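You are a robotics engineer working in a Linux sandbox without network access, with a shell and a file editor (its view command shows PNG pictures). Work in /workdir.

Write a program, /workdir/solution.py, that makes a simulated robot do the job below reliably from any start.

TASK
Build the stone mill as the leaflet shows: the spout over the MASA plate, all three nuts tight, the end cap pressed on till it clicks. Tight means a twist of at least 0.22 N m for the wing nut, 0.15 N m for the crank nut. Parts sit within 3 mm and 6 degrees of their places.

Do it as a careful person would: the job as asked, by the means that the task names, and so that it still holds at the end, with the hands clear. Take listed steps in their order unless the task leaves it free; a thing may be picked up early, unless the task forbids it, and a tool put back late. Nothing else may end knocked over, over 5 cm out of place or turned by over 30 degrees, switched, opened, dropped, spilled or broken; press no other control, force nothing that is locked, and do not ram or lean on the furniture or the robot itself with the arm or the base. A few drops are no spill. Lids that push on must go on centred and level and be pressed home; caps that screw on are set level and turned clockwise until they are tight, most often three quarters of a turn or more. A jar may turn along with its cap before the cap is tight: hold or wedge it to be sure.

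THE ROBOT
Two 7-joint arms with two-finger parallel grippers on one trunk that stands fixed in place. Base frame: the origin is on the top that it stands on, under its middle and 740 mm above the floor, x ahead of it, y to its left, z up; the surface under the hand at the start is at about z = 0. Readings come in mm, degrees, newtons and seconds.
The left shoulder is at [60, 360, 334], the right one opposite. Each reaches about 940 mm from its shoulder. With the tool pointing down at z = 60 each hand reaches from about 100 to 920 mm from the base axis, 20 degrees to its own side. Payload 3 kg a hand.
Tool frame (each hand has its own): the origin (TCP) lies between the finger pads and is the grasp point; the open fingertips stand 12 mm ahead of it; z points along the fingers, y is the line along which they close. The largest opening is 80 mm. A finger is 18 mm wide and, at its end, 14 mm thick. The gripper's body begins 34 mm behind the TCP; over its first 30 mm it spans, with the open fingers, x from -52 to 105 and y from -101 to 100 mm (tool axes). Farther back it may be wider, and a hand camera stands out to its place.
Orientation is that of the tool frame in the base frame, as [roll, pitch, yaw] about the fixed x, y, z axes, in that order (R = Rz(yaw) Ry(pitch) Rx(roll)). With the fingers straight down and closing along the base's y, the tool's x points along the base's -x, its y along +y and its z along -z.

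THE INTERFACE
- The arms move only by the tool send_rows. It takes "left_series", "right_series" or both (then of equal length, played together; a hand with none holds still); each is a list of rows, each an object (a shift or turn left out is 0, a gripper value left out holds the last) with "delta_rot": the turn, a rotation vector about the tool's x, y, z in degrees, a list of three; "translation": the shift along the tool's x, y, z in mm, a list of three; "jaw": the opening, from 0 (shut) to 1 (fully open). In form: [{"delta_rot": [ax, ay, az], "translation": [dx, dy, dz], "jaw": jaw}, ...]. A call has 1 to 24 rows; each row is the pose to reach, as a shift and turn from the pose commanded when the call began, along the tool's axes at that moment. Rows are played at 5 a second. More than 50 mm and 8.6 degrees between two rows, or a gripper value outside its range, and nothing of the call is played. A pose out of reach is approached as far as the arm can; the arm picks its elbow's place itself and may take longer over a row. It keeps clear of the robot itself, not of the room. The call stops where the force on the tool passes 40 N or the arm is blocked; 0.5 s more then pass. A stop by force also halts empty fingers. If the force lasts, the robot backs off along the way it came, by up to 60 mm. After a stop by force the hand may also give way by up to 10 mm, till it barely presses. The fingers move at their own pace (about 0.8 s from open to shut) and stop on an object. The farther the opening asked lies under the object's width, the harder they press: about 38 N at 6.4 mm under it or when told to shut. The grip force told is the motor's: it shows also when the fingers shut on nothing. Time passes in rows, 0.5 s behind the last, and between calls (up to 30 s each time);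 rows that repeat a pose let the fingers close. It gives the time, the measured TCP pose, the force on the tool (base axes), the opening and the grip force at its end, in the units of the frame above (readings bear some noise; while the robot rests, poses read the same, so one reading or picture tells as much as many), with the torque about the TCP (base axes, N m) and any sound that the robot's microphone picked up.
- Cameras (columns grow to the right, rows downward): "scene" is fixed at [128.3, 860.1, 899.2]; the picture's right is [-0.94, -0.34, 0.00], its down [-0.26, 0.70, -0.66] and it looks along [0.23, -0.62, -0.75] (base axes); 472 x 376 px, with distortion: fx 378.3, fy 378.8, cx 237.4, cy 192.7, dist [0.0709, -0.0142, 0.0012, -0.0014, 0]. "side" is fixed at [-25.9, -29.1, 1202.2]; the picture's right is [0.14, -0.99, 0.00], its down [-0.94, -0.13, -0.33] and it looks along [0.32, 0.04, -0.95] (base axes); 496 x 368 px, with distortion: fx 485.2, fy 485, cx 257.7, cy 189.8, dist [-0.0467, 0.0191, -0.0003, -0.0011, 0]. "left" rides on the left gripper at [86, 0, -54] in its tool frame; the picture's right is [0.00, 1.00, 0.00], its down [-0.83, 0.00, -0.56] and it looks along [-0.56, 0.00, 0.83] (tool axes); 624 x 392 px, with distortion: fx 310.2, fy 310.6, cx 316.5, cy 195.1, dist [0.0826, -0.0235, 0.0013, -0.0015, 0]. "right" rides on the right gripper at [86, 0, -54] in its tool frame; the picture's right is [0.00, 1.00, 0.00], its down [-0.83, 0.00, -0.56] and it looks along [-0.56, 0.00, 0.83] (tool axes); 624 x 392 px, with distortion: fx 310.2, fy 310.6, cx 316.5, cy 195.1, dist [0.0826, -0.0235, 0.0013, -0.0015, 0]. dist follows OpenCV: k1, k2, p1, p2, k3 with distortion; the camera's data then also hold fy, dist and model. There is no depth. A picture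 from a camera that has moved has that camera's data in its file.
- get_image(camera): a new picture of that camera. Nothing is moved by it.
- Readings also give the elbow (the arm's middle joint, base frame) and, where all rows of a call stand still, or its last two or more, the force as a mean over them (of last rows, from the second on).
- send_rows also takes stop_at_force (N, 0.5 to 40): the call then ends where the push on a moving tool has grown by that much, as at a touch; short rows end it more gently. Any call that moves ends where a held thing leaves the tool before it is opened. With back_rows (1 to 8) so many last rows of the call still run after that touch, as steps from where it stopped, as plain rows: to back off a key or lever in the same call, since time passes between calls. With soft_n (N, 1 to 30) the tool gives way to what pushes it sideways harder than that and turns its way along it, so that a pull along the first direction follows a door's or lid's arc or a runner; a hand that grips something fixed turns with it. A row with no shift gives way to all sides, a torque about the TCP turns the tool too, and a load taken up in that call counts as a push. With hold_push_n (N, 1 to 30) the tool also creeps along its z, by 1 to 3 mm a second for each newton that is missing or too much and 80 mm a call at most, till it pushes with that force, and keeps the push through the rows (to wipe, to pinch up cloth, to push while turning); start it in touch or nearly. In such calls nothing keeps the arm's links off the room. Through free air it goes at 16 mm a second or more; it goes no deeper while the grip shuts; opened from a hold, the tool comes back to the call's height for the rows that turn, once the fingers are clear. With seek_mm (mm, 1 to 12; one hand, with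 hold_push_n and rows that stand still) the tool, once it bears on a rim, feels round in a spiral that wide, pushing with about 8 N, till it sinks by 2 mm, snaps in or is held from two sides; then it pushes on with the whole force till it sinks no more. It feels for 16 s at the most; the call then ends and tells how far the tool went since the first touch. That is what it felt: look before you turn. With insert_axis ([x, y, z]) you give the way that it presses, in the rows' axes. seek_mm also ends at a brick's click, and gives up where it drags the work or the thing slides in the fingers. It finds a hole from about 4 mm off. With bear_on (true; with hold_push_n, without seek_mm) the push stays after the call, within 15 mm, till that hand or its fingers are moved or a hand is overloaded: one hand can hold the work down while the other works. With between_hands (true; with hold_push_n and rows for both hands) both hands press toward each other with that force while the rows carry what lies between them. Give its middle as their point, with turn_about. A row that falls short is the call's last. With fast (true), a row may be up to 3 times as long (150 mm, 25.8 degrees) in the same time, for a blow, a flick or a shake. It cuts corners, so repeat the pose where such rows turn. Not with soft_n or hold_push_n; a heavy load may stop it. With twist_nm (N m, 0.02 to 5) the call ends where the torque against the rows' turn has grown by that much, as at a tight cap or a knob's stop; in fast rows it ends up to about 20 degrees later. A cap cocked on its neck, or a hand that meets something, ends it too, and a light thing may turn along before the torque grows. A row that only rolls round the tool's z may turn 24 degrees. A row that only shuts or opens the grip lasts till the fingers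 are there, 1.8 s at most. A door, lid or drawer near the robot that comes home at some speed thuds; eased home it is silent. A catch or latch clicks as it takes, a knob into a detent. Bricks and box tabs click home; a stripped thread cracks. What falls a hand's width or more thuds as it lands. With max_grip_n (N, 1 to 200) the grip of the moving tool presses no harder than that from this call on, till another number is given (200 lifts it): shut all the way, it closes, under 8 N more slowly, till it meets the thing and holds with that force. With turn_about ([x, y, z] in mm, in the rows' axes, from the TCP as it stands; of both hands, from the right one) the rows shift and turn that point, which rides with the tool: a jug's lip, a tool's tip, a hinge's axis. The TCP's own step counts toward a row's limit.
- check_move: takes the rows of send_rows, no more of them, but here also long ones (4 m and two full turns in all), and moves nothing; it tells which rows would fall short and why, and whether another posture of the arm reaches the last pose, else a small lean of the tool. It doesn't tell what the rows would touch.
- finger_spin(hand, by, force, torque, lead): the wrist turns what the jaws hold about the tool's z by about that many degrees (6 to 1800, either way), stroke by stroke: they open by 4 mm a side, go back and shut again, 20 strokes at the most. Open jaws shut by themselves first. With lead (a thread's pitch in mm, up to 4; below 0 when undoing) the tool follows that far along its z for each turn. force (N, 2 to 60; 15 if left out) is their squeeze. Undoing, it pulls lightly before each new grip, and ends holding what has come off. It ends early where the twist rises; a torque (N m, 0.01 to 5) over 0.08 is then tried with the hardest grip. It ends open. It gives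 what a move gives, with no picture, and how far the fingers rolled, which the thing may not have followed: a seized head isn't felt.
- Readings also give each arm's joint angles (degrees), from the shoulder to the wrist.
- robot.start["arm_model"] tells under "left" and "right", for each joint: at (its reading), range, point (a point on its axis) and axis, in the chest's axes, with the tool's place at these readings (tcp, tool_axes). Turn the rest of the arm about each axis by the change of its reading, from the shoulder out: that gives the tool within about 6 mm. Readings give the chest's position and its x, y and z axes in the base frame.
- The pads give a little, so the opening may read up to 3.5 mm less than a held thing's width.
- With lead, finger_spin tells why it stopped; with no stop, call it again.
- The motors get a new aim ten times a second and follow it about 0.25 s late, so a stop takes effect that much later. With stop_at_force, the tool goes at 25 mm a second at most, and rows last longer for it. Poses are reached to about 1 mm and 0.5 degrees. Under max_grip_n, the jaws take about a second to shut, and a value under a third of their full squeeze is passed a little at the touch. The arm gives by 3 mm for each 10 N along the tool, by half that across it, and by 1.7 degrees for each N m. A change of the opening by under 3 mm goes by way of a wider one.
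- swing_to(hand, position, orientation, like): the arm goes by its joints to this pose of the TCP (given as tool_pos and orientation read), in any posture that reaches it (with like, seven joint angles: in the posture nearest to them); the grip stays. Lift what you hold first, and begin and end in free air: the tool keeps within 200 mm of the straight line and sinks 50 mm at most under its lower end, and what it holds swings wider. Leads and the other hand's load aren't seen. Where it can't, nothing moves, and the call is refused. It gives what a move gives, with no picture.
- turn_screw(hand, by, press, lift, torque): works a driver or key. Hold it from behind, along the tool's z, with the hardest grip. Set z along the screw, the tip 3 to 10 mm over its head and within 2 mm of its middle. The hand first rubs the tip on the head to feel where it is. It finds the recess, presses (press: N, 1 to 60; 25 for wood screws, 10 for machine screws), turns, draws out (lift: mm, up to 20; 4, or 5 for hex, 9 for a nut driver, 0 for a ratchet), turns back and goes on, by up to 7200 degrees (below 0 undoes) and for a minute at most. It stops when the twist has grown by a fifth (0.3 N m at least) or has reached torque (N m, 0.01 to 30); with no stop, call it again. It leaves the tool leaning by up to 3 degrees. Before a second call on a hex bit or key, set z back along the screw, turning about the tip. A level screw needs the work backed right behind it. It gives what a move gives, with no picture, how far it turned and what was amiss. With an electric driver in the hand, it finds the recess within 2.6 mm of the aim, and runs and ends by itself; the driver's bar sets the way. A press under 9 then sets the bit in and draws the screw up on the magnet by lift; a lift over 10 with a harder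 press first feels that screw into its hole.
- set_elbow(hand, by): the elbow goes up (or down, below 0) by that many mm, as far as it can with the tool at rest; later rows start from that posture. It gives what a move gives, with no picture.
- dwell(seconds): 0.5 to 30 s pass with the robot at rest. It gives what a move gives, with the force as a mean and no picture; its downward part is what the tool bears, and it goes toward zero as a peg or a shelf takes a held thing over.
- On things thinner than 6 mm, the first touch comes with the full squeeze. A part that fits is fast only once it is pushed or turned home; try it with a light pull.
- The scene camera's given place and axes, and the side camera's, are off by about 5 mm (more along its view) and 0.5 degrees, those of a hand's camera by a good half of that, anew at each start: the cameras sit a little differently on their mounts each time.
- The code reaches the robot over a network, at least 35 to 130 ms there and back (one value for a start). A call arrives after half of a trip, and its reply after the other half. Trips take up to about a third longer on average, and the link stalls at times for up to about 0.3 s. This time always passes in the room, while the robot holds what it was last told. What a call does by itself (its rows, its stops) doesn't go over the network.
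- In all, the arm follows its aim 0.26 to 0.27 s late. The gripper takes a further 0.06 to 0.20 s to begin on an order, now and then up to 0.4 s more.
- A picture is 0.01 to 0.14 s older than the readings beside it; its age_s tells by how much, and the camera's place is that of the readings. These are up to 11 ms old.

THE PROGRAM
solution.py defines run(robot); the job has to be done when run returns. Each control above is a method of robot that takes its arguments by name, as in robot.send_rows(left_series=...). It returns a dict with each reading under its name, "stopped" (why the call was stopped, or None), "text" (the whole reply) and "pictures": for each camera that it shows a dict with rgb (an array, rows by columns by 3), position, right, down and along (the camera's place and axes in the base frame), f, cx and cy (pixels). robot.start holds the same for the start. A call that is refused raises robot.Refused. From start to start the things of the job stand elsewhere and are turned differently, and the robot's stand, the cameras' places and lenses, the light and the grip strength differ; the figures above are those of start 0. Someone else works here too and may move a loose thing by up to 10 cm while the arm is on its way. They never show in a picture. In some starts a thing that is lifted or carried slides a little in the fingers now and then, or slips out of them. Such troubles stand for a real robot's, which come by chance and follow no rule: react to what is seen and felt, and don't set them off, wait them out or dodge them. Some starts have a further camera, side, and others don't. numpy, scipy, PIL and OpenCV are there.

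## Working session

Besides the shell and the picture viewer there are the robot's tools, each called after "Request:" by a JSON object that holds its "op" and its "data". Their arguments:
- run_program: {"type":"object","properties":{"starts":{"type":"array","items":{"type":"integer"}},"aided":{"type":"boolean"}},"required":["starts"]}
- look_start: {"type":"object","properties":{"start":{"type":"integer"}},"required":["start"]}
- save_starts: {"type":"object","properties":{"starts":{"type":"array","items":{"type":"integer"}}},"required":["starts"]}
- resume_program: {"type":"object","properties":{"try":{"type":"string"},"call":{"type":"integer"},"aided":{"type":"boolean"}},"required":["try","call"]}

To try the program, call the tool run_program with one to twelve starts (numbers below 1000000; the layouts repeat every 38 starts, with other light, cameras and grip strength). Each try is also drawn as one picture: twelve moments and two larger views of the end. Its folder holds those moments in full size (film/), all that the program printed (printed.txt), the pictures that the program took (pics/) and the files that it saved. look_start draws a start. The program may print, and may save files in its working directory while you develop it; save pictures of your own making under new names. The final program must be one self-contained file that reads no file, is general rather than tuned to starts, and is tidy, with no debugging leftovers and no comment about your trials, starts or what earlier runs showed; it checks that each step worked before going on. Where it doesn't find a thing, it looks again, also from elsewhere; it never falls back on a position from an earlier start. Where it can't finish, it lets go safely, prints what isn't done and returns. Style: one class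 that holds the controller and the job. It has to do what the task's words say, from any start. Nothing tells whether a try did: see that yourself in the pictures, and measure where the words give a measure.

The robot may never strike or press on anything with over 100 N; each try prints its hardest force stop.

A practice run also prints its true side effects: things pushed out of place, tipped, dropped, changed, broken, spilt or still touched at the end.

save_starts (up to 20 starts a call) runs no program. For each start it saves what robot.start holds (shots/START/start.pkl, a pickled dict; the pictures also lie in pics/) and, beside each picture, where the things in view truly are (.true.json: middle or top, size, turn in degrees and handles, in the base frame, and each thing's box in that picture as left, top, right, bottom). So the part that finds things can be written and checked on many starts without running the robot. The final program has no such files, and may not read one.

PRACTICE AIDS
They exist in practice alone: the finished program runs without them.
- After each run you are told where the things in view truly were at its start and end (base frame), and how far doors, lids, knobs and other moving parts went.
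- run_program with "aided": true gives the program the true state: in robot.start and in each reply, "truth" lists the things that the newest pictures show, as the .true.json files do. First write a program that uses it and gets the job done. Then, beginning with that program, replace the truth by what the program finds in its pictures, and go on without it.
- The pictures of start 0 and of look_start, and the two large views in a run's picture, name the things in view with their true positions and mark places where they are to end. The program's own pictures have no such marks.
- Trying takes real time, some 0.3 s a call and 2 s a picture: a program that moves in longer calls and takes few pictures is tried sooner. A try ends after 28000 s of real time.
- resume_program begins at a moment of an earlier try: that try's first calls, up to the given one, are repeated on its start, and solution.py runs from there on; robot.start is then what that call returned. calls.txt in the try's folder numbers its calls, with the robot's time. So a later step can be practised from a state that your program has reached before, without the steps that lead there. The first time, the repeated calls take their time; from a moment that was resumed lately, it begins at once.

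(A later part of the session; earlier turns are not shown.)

```bash
cd /workdir && wc -l src/*.py && cat src/a_geom.py src/b_parts.py src/c_arm.py
```

```text
  144 src/a_geom.py
   49 src/b_parts.py
  153 src/c_arm.py
  245 src/d_vision.py
  184 src/e_find.py
   79 src/f_kinds.py
  249 src/m_motion.py
   88 src/n_see.py
  111 src/o_plan.py
   27 src/p_steps.py
 1329 total
"""Builds the stone mill of the leaflet with two arms and their hand cameras.

Lengths are in mm, angles in degrees, poses are 4x4 matrices in the base frame.
A part's own frame has z along its hole and its origin in its underside.
"""
from itertools import product
from types import SimpleNamespace as Record

import cv2
import numpy as np
from scipy import ndimage
from scipy.optimize import least_squares
from scipy.spatial.transform import Rotation

inv, norm = np.linalg.inv, np.linalg.norm


# ---------------------------------------------------------------- poses

def shift(x=0.0, y=0.0, z=0.0):
    pose = np.eye(4)
    pose[:3, 3] = x, y, z
    return pose


def turn(x=0.0, y=0.0, z=0.0):
    """The pose turned by a rotation vector."""
    pose = np.eye(4)
    pose[:3, :3] = Rotation.from_rotvec([x, y, z], degrees=True).as_matrix()
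    return pose


def twist(six):
    return shift(*six[:3]) @ turn(*six[3:6])


def untwist(pose):
    return np.r_[pose[:3, 3], Rotation.from_matrix(pose[:3, :3]).as_rotvec(degrees=True)]


def apply(pose, points):
    return np.asarray(points, float) @ pose[:3, :3].T + pose[:3, 3]


def unit(vectors):
    return vectors / np.maximum(norm(vectors, axis=-1, keepdims=True), 1e-9)


def yaw_of(pose):
    return np.degrees(np.arctan2(pose[1, 0], pose[0, 0]))


def tilt_of(pose):
    return np.degrees(np.arccos(np.clip(pose[2, 2], -1, 1)))


def wrap(angle, period=360.0):
    return (angle + period / 2) % period - period / 2


def raised(pose, height):
    return shift(z=height) @ pose


def between(start, end, share):
    return start @ twist(share * untwist(inv(start) @ end))


DOWN = turn(y=180)
MOUNT = shift(86, 0, -54) @ turn(z=90) @ turn(x=-34.23)


# ---------------------------------------------------------------- solids

def loft(sections, y=0.0, hole=False):
    """A solid through sections (z, x of the middle, half length, half width, radius)."""
    return Record(sections=np.array(sections, float), y=y, hole=hole)


def lathe(profile, x=0.0, y=0.0, hole=False):
    """A round solid through (z, radius) pairs."""
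    return loft([(z, x, 0, 0, r) for z, r in profile], y, hole)


def square(profile, hole=False):
    """A square solid through (z, half side) pairs."""
    return loft([(z, 0, h, h, 0) for z, h in profile], 0.0, hole)


def block(xs, ys, zs, hole=False):
    section = (np.mean(xs), np.ptp(xs) / 2, np.ptp(ys) / 2, 0)
    return loft([(z, *section) for z in zs], np.mean(ys), hole)


def solid(*lofts):
    corners = []
    for piece in lofts:
        z, x, hx, hy, r = piece.sections.T
        if not piece.hole:
            corners += [(min(x - hx - r), piece.y - max(hy + r), z[0]),
                        (max(x + hx + r), piece.y + max(hy + r), z[-1])]
    low, high = np.min(corners, 0), np.max(corners, 0)
    return Record(lofts=lofts, low=low, high=high, middle=(low + high) / 2, edges=None)


def loft_distance(piece, points):
    zs, xs, hxs, hys, rs = piece.sections.T
    z = points[..., 2]
    a = np.abs(points[..., 0] - np.interp(z, zs, xs)) - np.interp(z, zs, hxs)
    b = np.abs(points[..., 1] - piece.y) - np.interp(z, zs, hys)
    side = (np.hypot(np.maximum(a, 0), np.maximum(b, 0)) + np.minimum(np.maximum(a, b), 0)
            - np.interp(z, zs, rs))
    slopes = (np.abs(np.diff(hxs + rs)) + np.abs(np.diff(xs))) / np.diff(zs)
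    if slopes.any():
        segment = np.clip(np.searchsorted(zs, z) - 1, 0, len(slopes) - 1)
        side = side / np.hypot(1, np.minimum(slopes, 1.5))[segment]
    ends = np.maximum(zs[0] - z, z - zs[-1])
    return np.hypot(np.maximum(side, 0), np.maximum(ends, 0)) + np.minimum(np.maximum(side, ends), 0)


def distance(shape, points):
    """Signed distance of points, given in the shape's frame, from its surface."""
    result = np.min([loft_distance(p, points) for p in shape.lofts if not p.hole], 0)
    for piece in shape.lofts:
        if piece.hole:
            result = np.maximum(result, -loft_distance(piece, points))
    return result


def body_distance(bodies, points, reach):
    """Distance of points from the nearest (shape, pose); exact only up to reach."""
    result = np.full(points.shape[:-1], 1e3)
    for shape, pose in bodies:
        local = (points - pose[:3, 3]) @ pose[:3, :3]
        near = np.maximum(shape.low - local, local - shape.high).max(-1) < reach
        if near.any():
            result[near] = np.minimum(result[near], distance(shape, local[near]))
    return result


def row_of_balls(start, end, radius, spacing=None):
    start, end = np.array(start, float), np.array(end, float)
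    count = int(np.ceil(norm(end - start) / (spacing or radius))) + 1
    return np.c_[np.linspace(start, end, count), np.full(count, radius)]


# ---------------------------------------------------------------- the parts

def bore(profile, make=lathe, through=True):
    """A hole that opens upward and, if through, downward too."""
    (low, first), (high, last) = profile[0], profile[-1]
    return make([(low - 20, first)] * through + list(profile) + [(high + 20, last)], hole=True)


def post(y):
    return [lathe([(18, 15.7), (21.5, 15.7), (29, 9), (133, 8.7), (136.4, 10.8), (140, 10.8)], y=y),
            lathe([(140, 3.9), (164, 3.9), (165, 3.1)], y=y)]


def wing(side):
    return loft([(3, side * 7.5, 1.5, 1.8, 0), (12, side * 11.5, 5.5, 1.8, 0), (14, side * 13, 5, 1.8, 0),
                 (21, side * 15.8, 2.2, 1.8, 0)])


POST_Y = 112
BASE = solid(block((-85, 85), (-135, 135), (0, 18)), square([(18, 15.8), (32, 15.8), (34, 14.9)]),
             *post(POST_Y), *post(-POST_Y), bore([(4, 6.7), (34, 6.7)], through=False),
             *[lathe([(18, 5.5), (19, 5.3)], x, y) for x, y in product((-68, 68), (-118, 118))])
TROUGH = solid(lathe([(0, 79), (24, 79)]), block((-108, -70), (-21, 21), (0, 24)),
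               bore([(3.5, 76), (24, 76)], through=False), block((-130, -60), (-18, 18), (3.5, 24, 44), hole=True),
               bore([(0, 16.6), (3.5, 16.6)], square))
BED = solid(lathe([(0, 54.5), (30, 54.5)]), bore([(0, 16.6), (30, 16.6)], square))
SPINDLE = solid(lathe([(0, 4.5), (2.5, 6), (49, 6)]), square([(49, 6), (122, 6), (124, 5)]), lathe([(124, 6), (162, 6)]),
                square([(162, 4.2), (178, 4.2)]), lathe([(178, 3), (190, 3)]))
RUNNER = solid(lathe([(0, 54.7), (23, 54.7), (26, 49), (28, 26)]), lathe([(28, 25.9), (42.3, 25.9), (44, 24.6)]),
               bore([(10, 20.9), (44, 20.9)], through=False), bore([(0, 6.6), (10, 6.6)], square))
WORM = solid(lathe([(0, 11.5), (50, 11.5)]), bore([(0, 6.6), (50, 6.6)], square))
HOPPER = solid(lathe([(0, 29.5), (17, 29.5), (52, 58), (54, 58)]), bore([(0, 26.5), (17, 26.5), (51, 54), (54, 54)]))
BRIDGE = solid(block((-126, 126), (-13, 13), (0, 12)), lathe([(0, 20.9), (12, 20.9)]), bore([(0, 9.3), (12, 9.3)]),
               *[lathe([(z, 4.4) for z in (-20, 0, 12, 32)], x, hole=True) for x in (-POST_Y, POST_Y)])
BUSH = solid(lathe([(0, 8), (2, 9), (12, 9)]), lathe([(12, 14), (22, 14)]), bore([(0, 6.4), (22, 6.4)]))
WING_NUT = solid(lathe([(0, 8.7), (12, 7.5)]), wing(1), wing(-1), bore([(0, 4.2), (12, 4.2)]))
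CRANK_ARM = 75
CRANK = solid(lathe([(0, 11.9), (18, 11.9)]), block((-CRANK_ARM, 0), (-8, 8), (0, 9.7)),
              lathe([(0, 11), (9.7, 11)], -CRANK_ARM), lathe([(9.7, 3.8), (73.7, 3.8)], -CRANK_ARM),
              bore([(0, 4.7), (18, 4.7)], square))
CRANK_NUT = solid(lathe([(0, 8.5), (5, 8.5)]), lathe([(5, 12.9), (16, 12.9)]), bore([(0, 3.2), (16, 3.2)]))
GRIP = solid(lathe([(0, 10.5), (8, 11.7), (28, 13.6), (47, 11.8), (55, 10.5)]), bore([(0, 4.9), (55, 4.9)]))
CAP = solid(lathe([(0, 8.5), (1.2, 9.4), (13.5, 9.4), (16.3, 5)]))
LEAFLET = solid(block((-96, 96), (-210, 210), (0, 3)), loft([(0, -94, 2, 210, 0), (265, 56, 2, 210, 0)]),
                loft([(0, 0, 90, 185, 0), (200, 25, 5, 185, 0)]))
SPINDLE_FOOT = 4.0
KEEP_FREE = solid(block((-150, 110), (-135, 135), (0, 50)))


# ---------------------------------------------------------------- the arms

def hand_balls():
    """Balls (x, y, z, radius) in the tool frame that fill the gripper without its fingers."""
    rows = [row_of_balls((x, -92, -39), (x, 92, -39), 5, 7) for x in (-14, 0, 14)]
    rows += [row_of_balls((0, -81, -56), (0, 81, -56), 21, 14),
             row_of_balls((0, -77, -78), (0, 77, -78), 25, 20),
             row_of_balls((0, -75, -104), (0, 75, -104), 28, 30),
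             row_of_balls((0, 0, -95), (0, 0, -95), 33),
             row_of_balls((0, -76, -130), (0, 76, -130), 24, 40),
             row_of_balls((0, 0, -135), (0, 0, -245), 49, 22),
             row_of_balls((30, 0, -94), (76, 0, -75), 5, 6),
             row_of_balls((87, 0, -66), (87, 0, -66), 16)]
    rows += [row_of_balls((x, -10, z), (x, 10, z), 4, 7)
             for x, z in ((72, -66), (83, -60), (93, -53), (101, -67), (-47, -46), (-47, -58),
                          (-47, -68), (-47, -77), (-36, -46))]
    return np.vstack(rows)


def finger_balls():
    """Balls in the tool frame that fill both fingers when they are shut."""
    tip = [(x, y, z, 3) for x, y, z in product((-6, 0, 6), (3, 11), (TIP - 3, 3, -3))]
    shank = [(x, y, z, 5.5) for x in (-4.5, 4.5) for y, z in ((13, -10), (17, -17), (20, -24), (20, -31))]
    return np.vstack([tip + shank, np.array(tip + shank) * (1, -1, 1, 1)])


TIP = 12.0
HAND_BALLS, FINGER_BALLS = hand_balls(), finger_balls()


def placed_fingers(poses, openings):
    spread = np.sign(FINGER_BALLS[:, 1:2]) * poses[:, None, :3, 1] * np.reshape(openings, (-1, 1, 1)) / 2
    return placed_balls(poses, FINGER_BALLS) + spread


def make_arm(model, chest):
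    """The arm's chain and balls round its links, from the robot's own description."""
    points = apply(chest, model["point"])
    axes = unit(np.array(model["axis"]) @ chest[:3, :3].T)
    tool = np.eye(4)
    tool[:3, :3] = Rotation.from_matrix(np.array(model["tool_axes"]).T).as_matrix()
    tool[:3, 3] = model["tcp"]
    shoulder, upper, elbow, wrist = points[0], points[2], points[3], points[4]
    fore = axes[4] * np.sign(axes[4] @ (wrist - elbow))
    strap = -np.sign(shoulder[1]) * axes[5]
    links = [(1, row_of_balls(shoulder - 65 * axes[1], shoulder + 65 * axes[1], 66)),
             (1, row_of_balls(between_points(shoulder, upper, 0.3), upper, 64)),
             (3, row_of_balls(elbow - 55 * axes[3], elbow + 55 * axes[3], 62)),
             (3, row_of_balls(wrist - 350 * fore, wrist - 200 * fore, 60, 50)),
             (4, row_of_balls(wrist - 160 * fore + 55 * strap, wrist - 50 * fore + 88 * strap, 44, 37)),
             (4, row_of_balls(wrist, wrist + 80 * strap, 56, 40))]
    return Record(at=np.array(model["at"]), limits=np.array(model["range"]).T, points=points, axes=axes,
                  cross=np.cross(np.eye(3), axes[:, None]), tool=chest @ tool, shoulder=shoulder,
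                  side=np.sign(shoulder[1]), balls=np.vstack([b for _, b in links]),
                  ball_link=np.concatenate([[k] * len(b) for k, b in links]))


def between_points(start, end, share):
    return start + share * (end - start)


def link_motions(arm, joints):
    """How far each link has moved from its described place: (n, 7, 4, 4) for joints (n, 7)."""
    angle = np.radians(joints - arm.at)[..., None, None]
    rotation = np.eye(3) + np.sin(angle) * arm.cross + (1 - np.cos(angle)) * (arm.cross @ arm.cross)
    motions = np.tile(np.eye(4), (len(joints), 7, 1, 1))
    motions[..., :3, :3] = rotation
    motions[..., :3, 3] = arm.points - (rotation @ arm.points[..., None])[..., 0]
    for k in range(1, 7):
        motions[:, k] = motions[:, k - 1] @ motions[:, k]
    return motions


def tool_poses(arm, joints):
    return link_motions(arm, np.atleast_2d(joints))[:, 6] @ arm.tool


def placed_balls(poses, balls):
    """Middles (n, m, 3) of balls that ride with each of the poses."""
    return balls[:, :3] @ poses[:, :3, :3].transpose(0, 2, 1) + poses[:, None, :3, 3]


def link_balls(arm, joints):
    motions = link_motions(arm, joints)[:, arm.ball_link]
    return (motions[..., :3, :3] @ arm.balls[:, :3, None])[..., 0] + motions[..., :3, 3]


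def joint_room(arm, joints):
    return np.minimum(joints - arm.limits[0], arm.limits[1] - joints)


def solve_joints(arm, goals, seeds, rounds=25, comfort=0.0):
    """Joints near the seeds that reach the goal poses, and whether they do."""
    joints = np.array(seeds, float)
    for step in range(rounds + 1):
        motions = link_motions(arm, joints)
        tool = motions[:, 6] @ arm.tool
        twists = Rotation.from_matrix(goals[:, :3, :3] @ tool[:, :3, :3].transpose(0, 2, 1)).as_rotvec()
        error = np.c_[(goals[:, :3, 3] - tool[:, :3, 3]) / 300, twists]
        if step == rounds:
            return joints, norm(error, axis=1) < 0.003
        axes = (motions[..., :3, :3] @ arm.axes[..., None])[..., 0]
        points = (motions[..., :3, :3] @ arm.points[..., None])[..., 0] + motions[..., :3, 3]
        rates = np.concatenate([np.cross(axes, tool[:, None, :3, 3] - points) / 300, axes], 2)
        jacobian = rates.transpose(0, 2, 1)
        push = np.radians(np.maximum(25 + arm.limits[0] - joints, 0) - np.maximum(25 + joints - arm.limits[1], 0))
        push *= comfort * (step < rounds - 4)
        error -= (jacobian @ push[..., None])[..., 0]
        damping = (1e-4 + 0.03 * (error ** 2).sum(1))[:, None, None] * np.eye(6)
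        change = (rates @ np.linalg.solve(jacobian @ rates + damping, error[..., None]))[..., 0] + push
        change *= np.minimum(1, 0.5 / np.maximum(np.abs(change).max(1, keepdims=True), 1e-9))
        joints = np.clip(joints + np.degrees(change), arm.limits[0] + 2, arm.limits[1] - 2)


def posture_seeds(arm, goals):
    """First guesses (n, k, 7) of the joints for each goal, with the elbow and the wrist in several places."""
    wrist = goals[:, :3, 3] - 207 * goals[:, :3, 2] - arm.shoulder
    bearing = -arm.side * np.degrees(np.arctan2(wrist[:, 1], wrist[:, 0]))
    lean = np.interp(norm(wrist[:, :2], axis=1), (200, 450, 750), (-10, 10, 60))
    bend = np.interp(norm(wrist, axis=1), (250, 500, 720), (165, 120, 50))
    seeds = []
    for swivel, roll in ((0, 0), (0, 70), (0, -70), (55, 0), (-55, 0), (55, 90), (-55, -90), (-90, 70), (90, -70)):
        seed = np.c_[bearing - 0.7 * swivel, lean + 0.25 * abs(swivel), 0 * lean + swivel, bend,
                     0 * lean + roll, 0 * lean + 60, 0 * lean - 45]
        rest = inv(tool_poses(arm, seed)) @ goals
        spin = np.degrees(np.arctan2(rest[:, 1, 0] - rest[:, 0, 1], rest[:, 0, 0] + rest[:, 1, 1]))
        seed[:, 6] += spin * np.sign(arm.axes[6] @ arm.tool[:3, 2])
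        seeds.append(np.clip(seed, arm.limits[0] + 10, arm.limits[1] - 10))
    return np.stack(seeds, 1)


def posture_cost(arm, joints):
    """Low for a posture with a raised elbow and room at every joint."""
    cramped = (np.maximum(22 - joint_room(arm, joints), 0) ** 2).sum(-1) / 100
    return (cramped + (joints[..., 2] / 90) ** 2 + (joints[..., 4] / 110) ** 2
            + (np.maximum(45 - joints[..., 3], 0) / 12) ** 2 + (np.minimum(joints[..., 1], 0) / 60) ** 2)


HAND_HULL = np.vstack([row_of_balls((0, -70, -70), (0, 70, -70), 42, 35), row_of_balls((0, -35, -8), (0, 35, -8), 25, 35),
                       row_of_balls((0, 0, -135), (0, 0, -245), 50, 55), row_of_balls((0, -70, -125), (0, 70, -125), 32, 140),
                       row_of_balls((87, 0, -66), (87, 0, -66), 22)])
POLE = solid(lathe([(0, 52), (85, 52)]), block((-115, 58), (-28, 28), (85, 118)),
             loft([(110, 0, 0, 0, 22), (850, -165, 0, 0, 22)]), block((-200, -70), (-70, 70), (830, 940)))
PEDESTAL = solid(lathe([(0, 76), (60, 70), (140, 58), (280, 58)]),
                 loft([(0, -70, 55, 65, 30), (90, -45, 35, 35, 30), (140, -10, 20, 20, 30)]))


def ball_gaps(middles, radii, other_middles, other_radii):
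    """The least gap between two sets of balls, for each of n placings."""
    apart = norm(middles[:, :, None] - other_middles[:, None], axis=-1)
    return (apart - radii[:, None] - other_radii).min((1, 2))
```

```bash
cd /workdir && cat src/d_vision.py src/e_find.py src/f_kinds.py
```

```text
# ---------------------------------------------------------------- pictures and edges

FINGER = solid(loft([(-36, 20, 9, 12, 0), (-24, 18, 9, 11.5, 0), (-6, 7.5, 8.5, 10, 0), (12, 7, 8, 9.5, 0)]))
OPPONENT = np.array([[0.3, 0.5, 0.2], [0.9, -0.9, 0.0], [0.4, 0.4, -0.8]], np.float32)


def make_view(picture, opening):
    """A picture with its lens, and the camera's pose as it is told."""
    told = shift(*picture["position"])
    told[:3, :3] = Rotation.from_matrix(np.c_[picture["right"], picture["down"], picture["along"]]).as_matrix()
    rgb = np.ascontiguousarray(picture["rgb"][..., :3])
    return Record(rgb=rgb, told=told, camera=told, tool=told @ inv(MOUNT), opening=opening, tints=None,
                  tones=cv2.GaussianBlur(rgb.astype(np.float32) @ OPPONENT.T, (0, 0), 0.6),
                  focal=np.array([picture["f"], picture.get("fy", picture["f"])], float),
                  centre=np.array([picture["cx"], picture["cy"]], float),
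                  lens=np.array(picture.get("dist", np.zeros(5)), float))


def project(view, points):
    """Pixels of points given in the camera's frame."""
    flat = np.clip(points[..., :2] / np.maximum(points[..., 2:], 1), -1.6, 1.6)
    x, y = flat[..., 0], flat[..., 1]
    k1, k2, p1, p2, k3 = view.lens
    r = np.minimum(x * x + y * y, 2)
    gain = 1 + r * (k1 + r * (k2 + r * k3))
    bent = np.stack([x * gain + 2 * p1 * x * y + p2 * (r + 2 * x * x),
                     y * gain + 2 * p2 * x * y + p1 * (r + 2 * y * y)], -1)
    return bent * view.focal + view.centre


def pixels_of(view, points):
    return project(view, apply(inv(view.camera), points))


def rays_of(view, pixels):
    matrix = np.array([[view.focal[0], 0, view.centre[0]], [0, view.focal[1], view.centre[1]], [0, 0, 1]])
    flat = cv2.undistortPoints(np.asarray(pixels, float).reshape(-1, 1, 2), matrix, view.lens)[:, 0]
    return np.c_[flat, np.ones(len(flat))] @ view.camera[:3, :3].T


def on_level(view, pixels, height):
    """Where the pixels' rays meet the level plane at this height."""
    rays, eye = rays_of(view, pixels), view.camera[:3, 3]
    return eye + rays * ((height - eye[2]) / np.minimum(rays[:, 2:], -1e-3))


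def in_picture(view, pixels, border=3):
    size = np.array(view.rgb.shape[1::-1])
    return ((pixels > border) & (pixels < size - 1 - border)).all(-1)


def sample(image, pixels):
    """The image's values at pixels (n, m, 2)."""
    maps = pixels.astype(np.float32)
    return cv2.remap(image, maps[..., 0], maps[..., 1], cv2.INTER_LINEAR, borderMode=cv2.BORDER_REPLICATE)


def finger_bodies(tool, opening):
    return [(FINGER, tool @ turn(z=angle) @ shift(opening / 2)) for angle in (90, -90)]


def outline(piece, section, spacing):
    """Points round one section of a loft, with their tangents."""
    z, x, hx, hy, r = section
    if hx == hy == 0:
        angle = np.linspace(0, 2 * np.pi, max(12, int(2 * np.pi * r / spacing)), endpoint=False) + 0.05
        c, s = np.cos(angle), np.sin(angle)
        return np.c_[x + r * c, piece.y + r * s, 0 * c + z], np.c_[-s, c, 0 * c]
    sides = [line((x - hx, piece.y + k * (hy + r), z), (x + hx, piece.y + k * (hy + r), z), spacing) for k in (-1, 1)]
    sides += [line((x + k * (hx + r), piece.y - hy, z), (x + k * (hx + r), piece.y + hy, z), spacing) for k in (-1, 1)]
    return tuple(np.vstack(part) for part in zip(*sides))


def line(start, end, spacing):
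    start, end = np.array(start, float), np.array(end, float)
    count = max(1, int(round(norm(end - start) / spacing)))
    shares = (np.arange(count)[:, None] + 0.5) / count
    return start + shares * (end - start), np.tile(unit(end - start), (count, 1))


def creases(shape):
    """The shape's sharp edges: points, tangents, the normals of both faces and the inner angle."""
    if shape.edges is None:
        pieces = []
        for piece in shape.lofts:
            spacing = np.clip(piece.sections[:, 2:].max() / 8, 1.2, 5)
            pieces += [outline(piece, section, spacing) for section in piece.sections]
            if not piece.sections[:, 4].any():
                for a, b in product((-1, 1), repeat=2):
                    corners = [(x + a * hx, piece.y + b * hy, z) for z, x, hx, hy, _ in piece.sections]
                    pieces += [line(p, q, spacing) for p, q in zip(corners, corners[1:])]
        points, tangents = (np.vstack(part) for part in zip(*pieces))
        across = unit(np.cross(tangents, (0.31, 0.57, 0.76)))
        basis = np.stack([across, np.cross(tangents, across)], 1)

        def direction(angle):
            return np.stack([np.cos(angle), np.sin(angle)], -1) @ basis

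        angles = np.arange(60) * np.pi / 30
        inside = distance(shape, points[:, None] + 0.25 * direction(angles[None])) < 0
        begins = inside & ~np.roll(inside, 1, 1)
        first, span = angles[begins.argmax(1)] - np.pi / 60, inside.mean(1) * 2 * np.pi
        normals = direction(np.c_[first - np.pi / 2, first + span + np.pi / 2])
        keep = (begins.sum(1) == 1) & (np.abs(span - np.pi) > 0.15)
        shape.edges = points[keep], tangents[keep], normals[keep], np.degrees(span[keep])
    return shape.edges


def contours(shape, eye):
    """Points, tangents and normals where the round sides turn away from the eye."""
    found = [np.zeros((3, 0, 3))]
    for piece in shape.lofts:
        if piece.hole or piece.sections[:, 2:4].any():
            continue
        for (z0, x, _, _, r0), (z1, _, _, _, r1) in zip(piece.sections, piece.sections[1:]):
            z, r = line((z0, r0, 0), (z1, r1, 0), np.clip((z1 - z0) / 14, 1.2, 4))[0].T[:2]
            slope, dx, dy = (r1 - r0) / (z1 - z0), eye[0] - x, eye[1] - piece.y
            cosine = (r0 + slope * (eye[2] - z0)) / max(np.hypot(dx, dy), 1e-6)
            for side in (-1, 1) * bool(abs(cosine) < 1):
                angle = np.arctan2(dy, dx) + side * np.arccos(cosine)
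                c, s, ones = np.cos(angle), np.sin(angle), np.ones((len(z), 1))
                found.append(np.array([np.c_[x + r * c, piece.y + r * s, z], ones * unit(np.array([slope * c, slope * s, 1])),
                                       ones * unit(np.array([c, s, -slope]))]))
    points, tangents, normals = np.concatenate(found, 1)
    keep = distance(shape, points + 0.2 * normals) > 0.05
    keep &= distance(shape, points - 0.2 * normals) < 0
    return points[keep], tangents[keep], normals[keep]


def unhidden(points, eye, bodies):
    """Which points the eye sees past the bodies."""
    rays, ranges = unit(eye - points), norm(eye - points, axis=1)
    clear = np.ones(len(points), bool)
    for shape, pose in bodies:
        origin, ray = (points - pose[:3, 3]) @ pose[:3, :3], rays @ pose[:3, :3]
        ends = (np.array([shape.low, shape.high])[:, None] - origin) / np.where(np.abs(ray) < 1e-9, 1e-9, ray)
        gone, last = np.maximum(ends.min(0).max(1), 0.6), np.minimum(ends.max(0).min(1), ranges)
        for _ in range(40):
            going = np.flatnonzero(clear & (gone < last))
            if not len(going):
                break
            gap = distance(shape, origin[going] + gone[going, None] * ray[going])
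            clear[going[gap < 0]] = False
            gone[going] += np.maximum(gap, 1.2)
    return clear


def seen_edges(view, shape, seen_as, others=()):
    """Points, tangents and weights of the edges that show of a shape at this pose in the camera's frame."""
    eye = inv(seen_as)[:3, 3]
    points, tangents, normals, inner = creases(shape)
    facing = (normals * unit(eye - points)[:, None]).sum(-1) > 0.03
    sharpness = np.clip((np.abs(inner - 180) - 25) / 65, 0, 1)
    weights = np.where(inner < 180, np.where(facing.all(1), 0.7 * sharpness, facing.any(1)),
                       0.3 * sharpness * facing.all(1))
    weights = weights * np.where(points[:, 2] < shape.low[2] + 0.1, 0.5, 1)
    more_points, more_tangents, more_normals = contours(shape, eye)
    outward = np.vstack([unit(normals.sum(1)), more_normals])
    points, tangents = np.vstack([points, more_points]), np.vstack([tangents, more_tangents])
    weights = np.r_[weights, np.ones(len(more_points))]
    weights *= np.minimum(1.3 * norm(np.cross(tangents, unit(eye - points)), axis=1), 1)
    keep = (weights > 0.1) & in_picture(view, project(view, apply(seen_as, points)))
    back = inv(view.camera @ seen_as)
    bodies = [(shape, np.eye(4))] + [(other, back @ pose) for other, pose in others]
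    keep[keep] = unhidden(points[keep] + 0.3 * outward[keep], eye, bodies)
    return points[keep], tangents[keep], weights[keep]


def edge_pixels(view, points, tangents, seen_as):
    """Pixels of edge points and the unit normals of the edges in the picture."""
    pixels = project(view, apply(seen_as, points))
    along = unit(project(view, apply(seen_as, points + 0.1 * tangents)) - pixels)
    return pixels, along[..., ::-1] * (1, -1)


def edge_profiles(view, pixels, normals, reach):
    """Offsets along the normals, and how strong an edge of that direction lies at each."""
    offsets = np.arange(-reach - 1, reach + 1.01, 0.5)
    spots = pixels[:, None] + offsets[:, None] * normals[:, None]
    before, middle, after = (sample(view.tones, spots + k * normals[:, None, ::-1] * (1, -1)) for k in (-1, 0, 1))
    tones = (before + middle + after) / 3
    level = ndimage.uniform_filter1d(tones[..., 0], 9, axis=1)[:, 1:-1] + 25
    across = norm(tones[:, 2:] - tones[:, :-2], axis=2)
    return offsets[1:-1], np.maximum(across - 0.25 * norm(after - before, axis=2)[:, 1:-1], 0) / level


def nearest_edges(view, pixels, normals, reach):
    """For each pixel the offset of the likeliest edge within reach, and its strength from 0 to 1."""
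    offsets, strength = edge_profiles(view, pixels, normals, reach)
    left, middle, right = strength[:, :-2], strength[:, 1:-1], strength[:, 2:]
    merit = middle ** 2 / (middle ** 2 + 0.04 ** 2) * (middle >= left) * (middle > right)
    best = (merit * (middle + 0.1) ** 0.3 * np.exp(-(offsets[1:-1] / (0.8 * reach)) ** 2)).argmax(1)
    a, b, c, merit = (values[np.arange(len(best)), best] for values in (left, middle, right, merit))
    return offsets[1:-1][best] + 0.25 * np.clip((c - a) / np.maximum(2 * b - a - c, 1e-6), -1, 1), merit


def fit_edges(sights, seen_as, spread, reaches=(6, 4, 2.5, 1.5)):
    """Finds the values that lay edges best onto pictures.

    sights holds (view, edge points, tangents, weights); seen_as(values) gives each sight's pose in its
    camera's frame. The values start at zero and are expected within spread. Returns them with the
    share of each sight's edges that is borne out.
    """
    spread = np.array(spread, float)
    values = np.zeros(len(spread))
    used = [k for k, sight in enumerate(sights) if len(sight[1])]

    def match(reach):
        poses = seen_as(values)
        for k in used:
            view, points, tangents, weights = sights[k]
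            pixels, normals = edge_pixels(view, points, tangents, poses[k])
            offsets, merit = nearest_edges(view, pixels, normals, reach)
            yield k, pixels + offsets[:, None] * normals, normals, weights * merit, offsets

    for reach in np.repeat(reaches, 2) if used else ():
        matches = list(match(reach))

        def misses(trial):
            poses = seen_as(trial)
            return np.concatenate([((project(sights[k][0], apply(poses[k], sights[k][1])) - found) * normals).sum(1)
                                   for k, found, normals, _, _ in matches])

        trust = np.concatenate([m[3] for m in matches])
        miss = misses(values)
        slopes = np.array([misses(values + 0.01 * step) - miss for step in np.eye(len(values))]).T / 0.01
        change = np.zeros(len(values))
        for _ in range(5):
            weight = 0.25 * trust / (1 + ((miss + slopes @ change) / (0.3 * reach)) ** 2) ** 2
            change = -np.linalg.solve(slopes.T @ (weight[:, None] * slopes) + np.diag(spread ** -2.0),
                                      slopes.T @ (weight * miss) + values / spread ** 2)
        values = values + change
    support = np.zeros(len(sights))
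    for k, _, _, trust, offsets in match(2):
        support[k] = (trust * np.exp(-(offsets / 0.9) ** 2)).sum() / (sights[k][3].sum() + 1)
    return values, support


def viewpoint(target, away, elevation=90.0, bearing=0.0):
    """The tool pose whose camera looks at the target from so far away, facing along the bearing."""
    facing = turn(z=bearing) @ turn(y=elevation - 55.77) @ DOWN @ MOUNT
    facing[:3, 3] = np.array(target) - away * facing[:3, 2]
    return facing @ inv(MOUNT)


# ---------------------------------------------------------------- colours, and finding things by them

GREY, RED, BRASS, HANDLE, BOARD = (-0.21, 0.34), (0.55, 0.26), (0.05, -0.5), (0.14, -0.17), (0.11, 0.14)
CELL = 2.0
ON_TABLE = (5, 5, 0.01, 0.01, 0.01, 10)


def tints_of(view):
    """Each pixel's redness, blueness and lightness, as logarithms, compared with the table top."""
    if view.tints is None:
        red, green, blue = cv2.split(np.log(cv2.GaussianBlur(view.rgb.astype(np.float32), (0, 0), 0.7) + 4))
        tints = np.dstack([red - green, blue - green, green])
        table = np.array([0.27, -0.45, 5.0], np.float32)
        for tolerance in (0.2, 0.1, 0.06):
            wooden = tints[(np.abs(tints[..., :2] - table[:2]) < tolerance).all(2)]
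            if len(wooden) > 3000:
                table = np.median(wooden, 0)
        view.tints = tints - table
    return view.tints


def share_of(tints, colours):
    """How much of one of the colours there is in each tint, from 0 (bare table) to 1."""
    shares = []
    for a, b in colours:
        along = (tints[..., 0] * a + tints[..., 1] * b) / (a * a + b * b)
        beside = (tints[..., 0] * b - tints[..., 1] * a) / (a * a + b * b) / np.maximum(along, 0.7)
        shares.append(np.clip(1.5 * along - 0.25, 0, 1) * np.exp(-(beside / 0.55) ** 4))
    return np.max(shares, 0)


def bare_table(view):
    tints = tints_of(view)
    return (np.abs(tints[..., 0] - 0.01) < 0.065) & (np.abs(tints[..., 1] + 0.02) < 0.13) & (tints[..., 2] > -0.8)


def covered(view, bodies, margin=2):
    """The pixels behind the bodies, holes and all."""
    mask = np.zeros(view.rgb.shape[:2], np.uint8)
    for shape, pose in bodies:
        for piece in (p for p in shape.lofts if not p.hole):
            rings = [apply(inv(view.camera) @ pose, outline(piece, section, 8)[0]) for section in piece.sections]
            for points in map(np.vstack, zip(rings, rings[1:])):
                points = np.linspace(points, points.mean(0), 4)[:3].reshape(-1, 3)
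                if (points[:, 2] > 10).any():
                    cv2.fillConvexPoly(mask, cv2.convexHull(project(view, points[points[:, 2] > 10]).astype(np.int32)), 1)
    return cv2.dilate(mask, np.ones((2 * margin + 1,) * 2, np.uint8)) > 0


def table_grid(xs, ys, cell=CELL):
    return np.stack(np.meshgrid(np.arange(*xs, cell), np.arange(*ys, cell), [0.0], indexing="ij"), -1)[:, :, 0]


def level_map(views, images, grid, height):
    """The mean of the views' images, laid onto a level plane, and how well each cell was seen."""
    total, weights = 0, 1e-6
    for view, image in zip(views, images):
        local = apply(inv(view.camera), grid + (0, 0, height))
        pixels = project(view, local)
        weight = in_picture(view, pixels) * (local[..., 2] > 30) * sample(view.open.astype(np.float32), pixels)
        weight = weight * (abs(view.camera[2, 3] - height) / norm(local, axis=-1)) ** 6
        total, weights = total + weight * sample(image.astype(np.float32), pixels), weights + weight
    return (total / weights).astype(np.float32), weights


def footprint(shape, rest):
    """A filter for level maps that answers to the shape's outline from above, as it rests on the table."""
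    corners = apply(rest, list(product(*zip(shape.low, shape.high))))
    half = CELL * np.ceil(norm(corners[:, :2], axis=1).max() / CELL + 5)
    grid = table_grid((-half, half + 1), (-half, half + 1))
    inside = np.any([distance(shape, apply(inv(rest), grid + (0, 0, z))) < 0.5
                     for z in np.arange(1, corners[:, 2].max(), 4)], 0)
    away = ndimage.distance_transform_edt(~inside)
    around = (away > 1) & (away < 5)
    return (inside / inside.sum() - around / around.sum()).astype(np.float32)


def likely_places(evidence, grid, shape, rest, period, count):
    """The poses at which the shape's footprint matches a level map best."""
    kernel = footprint(shape, rest)
    middle = (len(kernel) - 1) / 2
    yaws = np.arange(0, max(period, 1), np.clip(300 / middle, 4, 20))
    best, best_yaw = np.full(evidence.shape, -1, np.float32), np.zeros(evidence.shape, np.float32)
    for yaw in yaws:
        turned = cv2.warpAffine(kernel, cv2.getRotationMatrix2D((middle, middle), yaw, 1), kernel.shape)
        answer = cv2.filter2D(evidence, -1, turned, borderType=cv2.BORDER_CONSTANT)
        best_yaw[answer > best] = yaw
        best = np.maximum(best, answer)
    peaks = np.argwhere((best == ndimage.maximum_filter(best, 9)) & (best > 0.12))
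    peaks = peaks[np.argsort(-best[tuple(peaks.T)])[:count]]
    return [shift(*grid[i, j]) @ turn(z=best_yaw[i, j]) @ rest for i, j in peaks]


def overlap(views, shape, pose, colours):
    """How well the shape's silhouette and the colours' patches agree, from 0 to 1."""
    both, either = 0.0, 1e-6
    for view in views:
        corners = apply(inv(view.camera) @ pose, list(product(*zip(shape.low, shape.high))))
        if corners[:, 2].min() < 20:
            continue
        low, high = project(view, corners).min(0) - 5, project(view, corners).max(0) + 5
        pixels = np.stack(np.meshgrid(*np.linspace(low, high, 36).T), -1).reshape(-1, 2)
        usable = in_picture(view, pixels) & (sample(view.open.astype(np.float32), pixels[None])[0] > 0.5)
        if usable.sum() < 100:
            continue
        inside = np.zeros(len(pixels), bool)
        inside[usable] = ~unhidden(on_level(view, pixels[usable], -1), view.camera[:3, 3], [(shape, pose)])
        near = usable & ndimage.binary_dilation(inside.reshape(36, 36), iterations=5).ravel()
        if near.any():
            shares = share_of(sample(tints_of(view), pixels[near][None])[0], colours)
            both, either = both + np.minimum(shares, inside[near]).sum(), either + np.maximum(shares, inside[near]).sum()
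    return both / (either + 20)


def fit_pose(views, shape, pose, spread, reaches=(6, 4, 2.5, 1.5), others=(), pivot=None):
    """The pose near the given one that fits the edges in the views best, and the share of edges borne out.

    spread tells how far it may shift and turn along the axes of the pivot, a level frame if left out.
    """
    for reach in (reaches, reaches[-2:]):
        frame = shift(*pose[:3, 3]) if pivot is None else pivot
        sights = [(view, *seen_edges(view, shape, inv(view.camera) @ pose,
                                     finger_bodies(view.tool, view.opening) + list(others))) for view in views]
        sights = [sight for sight in sights if len(sight[1]) > 5]
        if not sights:
            return pose, 0.0
        before, after = [inv(sight[0].camera) @ frame for sight in sights], inv(frame) @ pose
        values, support = fit_edges(sights, lambda six: np.array(before) @ twist(six) @ after, spread, reach)
        pose = frame @ twist(values) @ after
    return pose, np.average(support, weights=[sight[3].sum() for sight in sights])


def pad_edges(opening):
    """Points, tangents and weights of the outline of both dark finger pads, in the tool's frame."""
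    corners = [(9, 0, 9.1), (9, 9, 9.1), (9, 9, -6), (9, 8, -6), (-9, 8, -6), (-9, 0, -6), (-9, 0, 1)]
    lines = [line(*ends, 0.7) for k, ends in enumerate(zip(corners, corners[1:])) if k != 2]
    points, tangents = (np.vstack([part[1:-1] for part in parts]) for parts in zip(*lines))
    points[:, 1] += opening / 2
    mirror = np.array([1, -1, 1])
    return np.vstack([points, points * mirror]), np.vstack([tangents, tangents * -mirror]), np.ones(2 * len(points))


def pad_view(views):
    """One camera's views merged into a view in which only its own fingers stay sharp."""
    merged = Record(**vars(views[0]))
    merged.tones = np.mean([view.tones for view in views], 0)
    return merged


def rough_mount(view):
    """The camera's shift on its mount, to a millimetre, from where the dark pads lie in its picture."""
    points, tangents, _ = pad_edges(view.opening)
    shifts = np.array(list(product(np.arange(-8, 8.1, 0.5), np.arange(-8, 8.1, 0.5), range(-12, 13))))
    local, normals = apply(inv(MOUNT), points), edge_pixels(view, points, tangents, inv(MOUNT))[1]
    light, contrasts = np.log(view.tones[..., 0] + 10), []
    for some in np.array_split(shifts, 10):
        pixels = project(view, local - some[:, None])
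        contrasts.append(np.clip(sample(light, pixels + 2 * normals) - sample(light, pixels - 2 * normals), -0.5, 0.5).mean(1))
    return shift(*shifts[np.abs(np.concatenate(contrasts)).argmax()])


def not_bare(views, points):
    """Which points have no bare table behind them in any of the views, and whether two views saw them."""
    solid_there, seen = np.ones(points.shape[:-1], bool), np.zeros(points.shape[:-1], int)
    for view in views:
        local = apply(inv(view.camera), points)
        pixels = project(view, local)
        inside = in_picture(view, pixels) & (local[..., 2] > 30)
        solid_there &= ~(inside & (sample(view.bare, pixels) > 0.5))
        seen += inside & (sample(view.open.astype(np.float32), pixels) > 0.5)
    return solid_there, seen > 1


def best_views(views, point, count):
    """The views that show the point, nearest first."""
    showing = []
    for view in views:
        local = apply(inv(view.camera), [point])
        pixel = project(view, local)
        if local[0, 2] > 30 and in_picture(view, pixel, 8)[0] and view.open[int(pixel[0, 1]), int(pixel[0, 0])]:
            showing.append((norm(local), view))
    return [view for _, view in sorted(showing, key=lambda pair: pair[0])[:count]]


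# ---------------------------------------------------------------- the kinds of parts and how to hold them

def pinch(point, azimuth, lean, width, cost=0.0, spare=16, roll=0.0, exact=True):
    """A grasp in a part's frame. The fingers close across the azimuth; a positive lean lifts the camera.

    A grasp that is not exact serves only to move the part about on the table.
    """
    pose = shift(*point) @ turn(z=azimuth) @ turn(x=roll) @ turn(y=lean) @ DOWN
    return Record(pose=pose, width=width, opening=min(width + spare, 80), cost=cost, exact=exact)


def over(floor, lean):
    """The height of the tool when its leaning fingertips are just over a floor."""
    return floor + TIP * np.cos(np.radians(lean)) + 9 * abs(np.sin(np.radians(lean)))


def round_pinches(floor, width, leans, exact_leans, step=15, x=0, cost=0.0):
    return [pinch((x, 0, over(floor, lean)), azimuth, lean, width, cost + abs(lean) / 25, exact=lean in exact_leans)
            for azimuth, lean in product(range(0, 360, step), leans)]


def turned(grasp, angle):
    return Record(**{**vars(grasp), "pose": turn(z=angle) @ grasp.pose})


def filling(shape):
    """Balls that cover the shape, for keeping it clear of things while it is carried."""
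    step = np.clip(norm(shape.high - shape.low) / 14, 5, 13)
    axes = [np.linspace(low + 2, high - 2, int((high - low) / step) + 2) for low, high in zip(shape.low, shape.high)]
    points = np.array(list(product(*axes)))
    points = points[distance(shape, points) < 0.45 * step]
    return np.c_[points, np.full(len(points), 0.4 * step)]


def kind(shape, colours, level, period, grasps, outline_period=None, rest=np.eye(4)):
    """level is the height at which it shows best; period is the turn that leaves it as it was, 0 if any does."""
    return Record(shape=shape, colours=colours, level=level, period=period, grasps=grasps, rest=rest,
                  balls=filling(shape), outline_period=period if outline_period is None else outline_period)


SIDES = (0, 180)
LEANS = (0, 20, -20, 40, -40, 55)
KINDS = {
    "trough": kind(TROUGH, (GREY,), 12, 360, [
        turned(pinch((0, 77.5, over(7, lean)), side, lean, 3, abs(lean) / 20, 24), angle)
        for angle, side, lean in product(range(120, 421, 10), SIDES, (0, 20, -20))]),
    "runner stone": kind(RUNNER, (GREY, RED), 26, 90, round_pinches(29, 52, (42, 62), (42, 62), 5, cost=-1.5) + round_pinches(29, 52, (0, 20), ()), 0),
    "bed stone": kind(BED, (GREY,), 26, 90, [
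        turned(pinch((0, 35.5, over(14.5, lean)), side, lean, 38, abs(lean) / 15, 14), angle)
        for angle, side, lean in product(range(0, 360, 90), SIDES, (0, 12, -12))], 0),
    "hopper": kind(HOPPER, (GREY,), 42, 0, [
        turned(pinch((0, 52.5, 48), side, lean, 3, abs(lean) / 20, 50, 39 if side else -39), angle)
        for angle, side, lean in product(range(0, 360, 15), SIDES, (0, 20, -20))]),
    "bridge": kind(BRIDGE, (RED,), 12, 180, [
        pinch((x, 0, over(1, lean)), side, lean, 26, abs(lean) / 30 + abs(x) / 40)
        for x, side, lean in product((-55, -45, -35, 35, 45, 55), SIDES, (0, 15, -15, 30, -30))]),
    "spindle": kind(SPINDLE, (GREY,), 12, 90, [
        turned(pinch((np.sign(lean) * (over(1, 90 - abs(lean)) - 6), 0, z), 0, lean, 12, (z > 125) + abs(lean) / 60), angle)
        for angle, z, lean in product(range(0, 360, 90), (108, 143), (-90, -75, -60, -48, 68, 78, 90))],
        360, shift(-95, 0, 6) @ turn(y=90)),
    "crank": kind(CRANK, (RED,), 12, 360, [
        pinch((x, 0, over(floor, lean)), side, lean, width, abs(lean) / 25 + (x == 0) / 2)
        for (x, floor, width), side, lean in product(((-30, 1, 16), (0, 3, 24)), SIDES, LEANS)]
        + round_pinches(42, 7.6, LEANS, (), 30, -CRANK_ARM, 2)),
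    "feed worm": kind(WORM, (GREY,), 42, 90, round_pinches(30, 25, (44, 56), (44, 56), 5, cost=-1.5) + round_pinches(24, 25, LEANS, ()), 0),
    "grip": kind(GRIP, (HANDLE,), 42, 0, round_pinches(28, 26, LEANS, (0, 20, -20))),
    "bush": kind(BUSH, (BRASS,), 12, 0, round_pinches(12.5, 28, LEANS, (0,))),
    "crank nut": kind(CRANK_NUT, (BRASS,), 12, 0, round_pinches(5, 26, LEANS, (0,))),
    "wing nut": kind(WING_NUT, (GREY,), 12, 180, round_pinches(2, 17, LEANS, (0,), 180) + [
        turned(grasp, 90) for grasp in round_pinches(6, 36, LEANS, (), 180, cost=1)]),
    "end cap": kind(CAP, (GREY,), 12, 0, round_pinches(2, 19, LEANS, (0,))),
}


def like_poses(pose, sort):
    """The poses in which a part of this kind looks and fits the same."""
    return [pose @ turn(z=angle) for angle in range(0, 360, sort.period or 30)]
```

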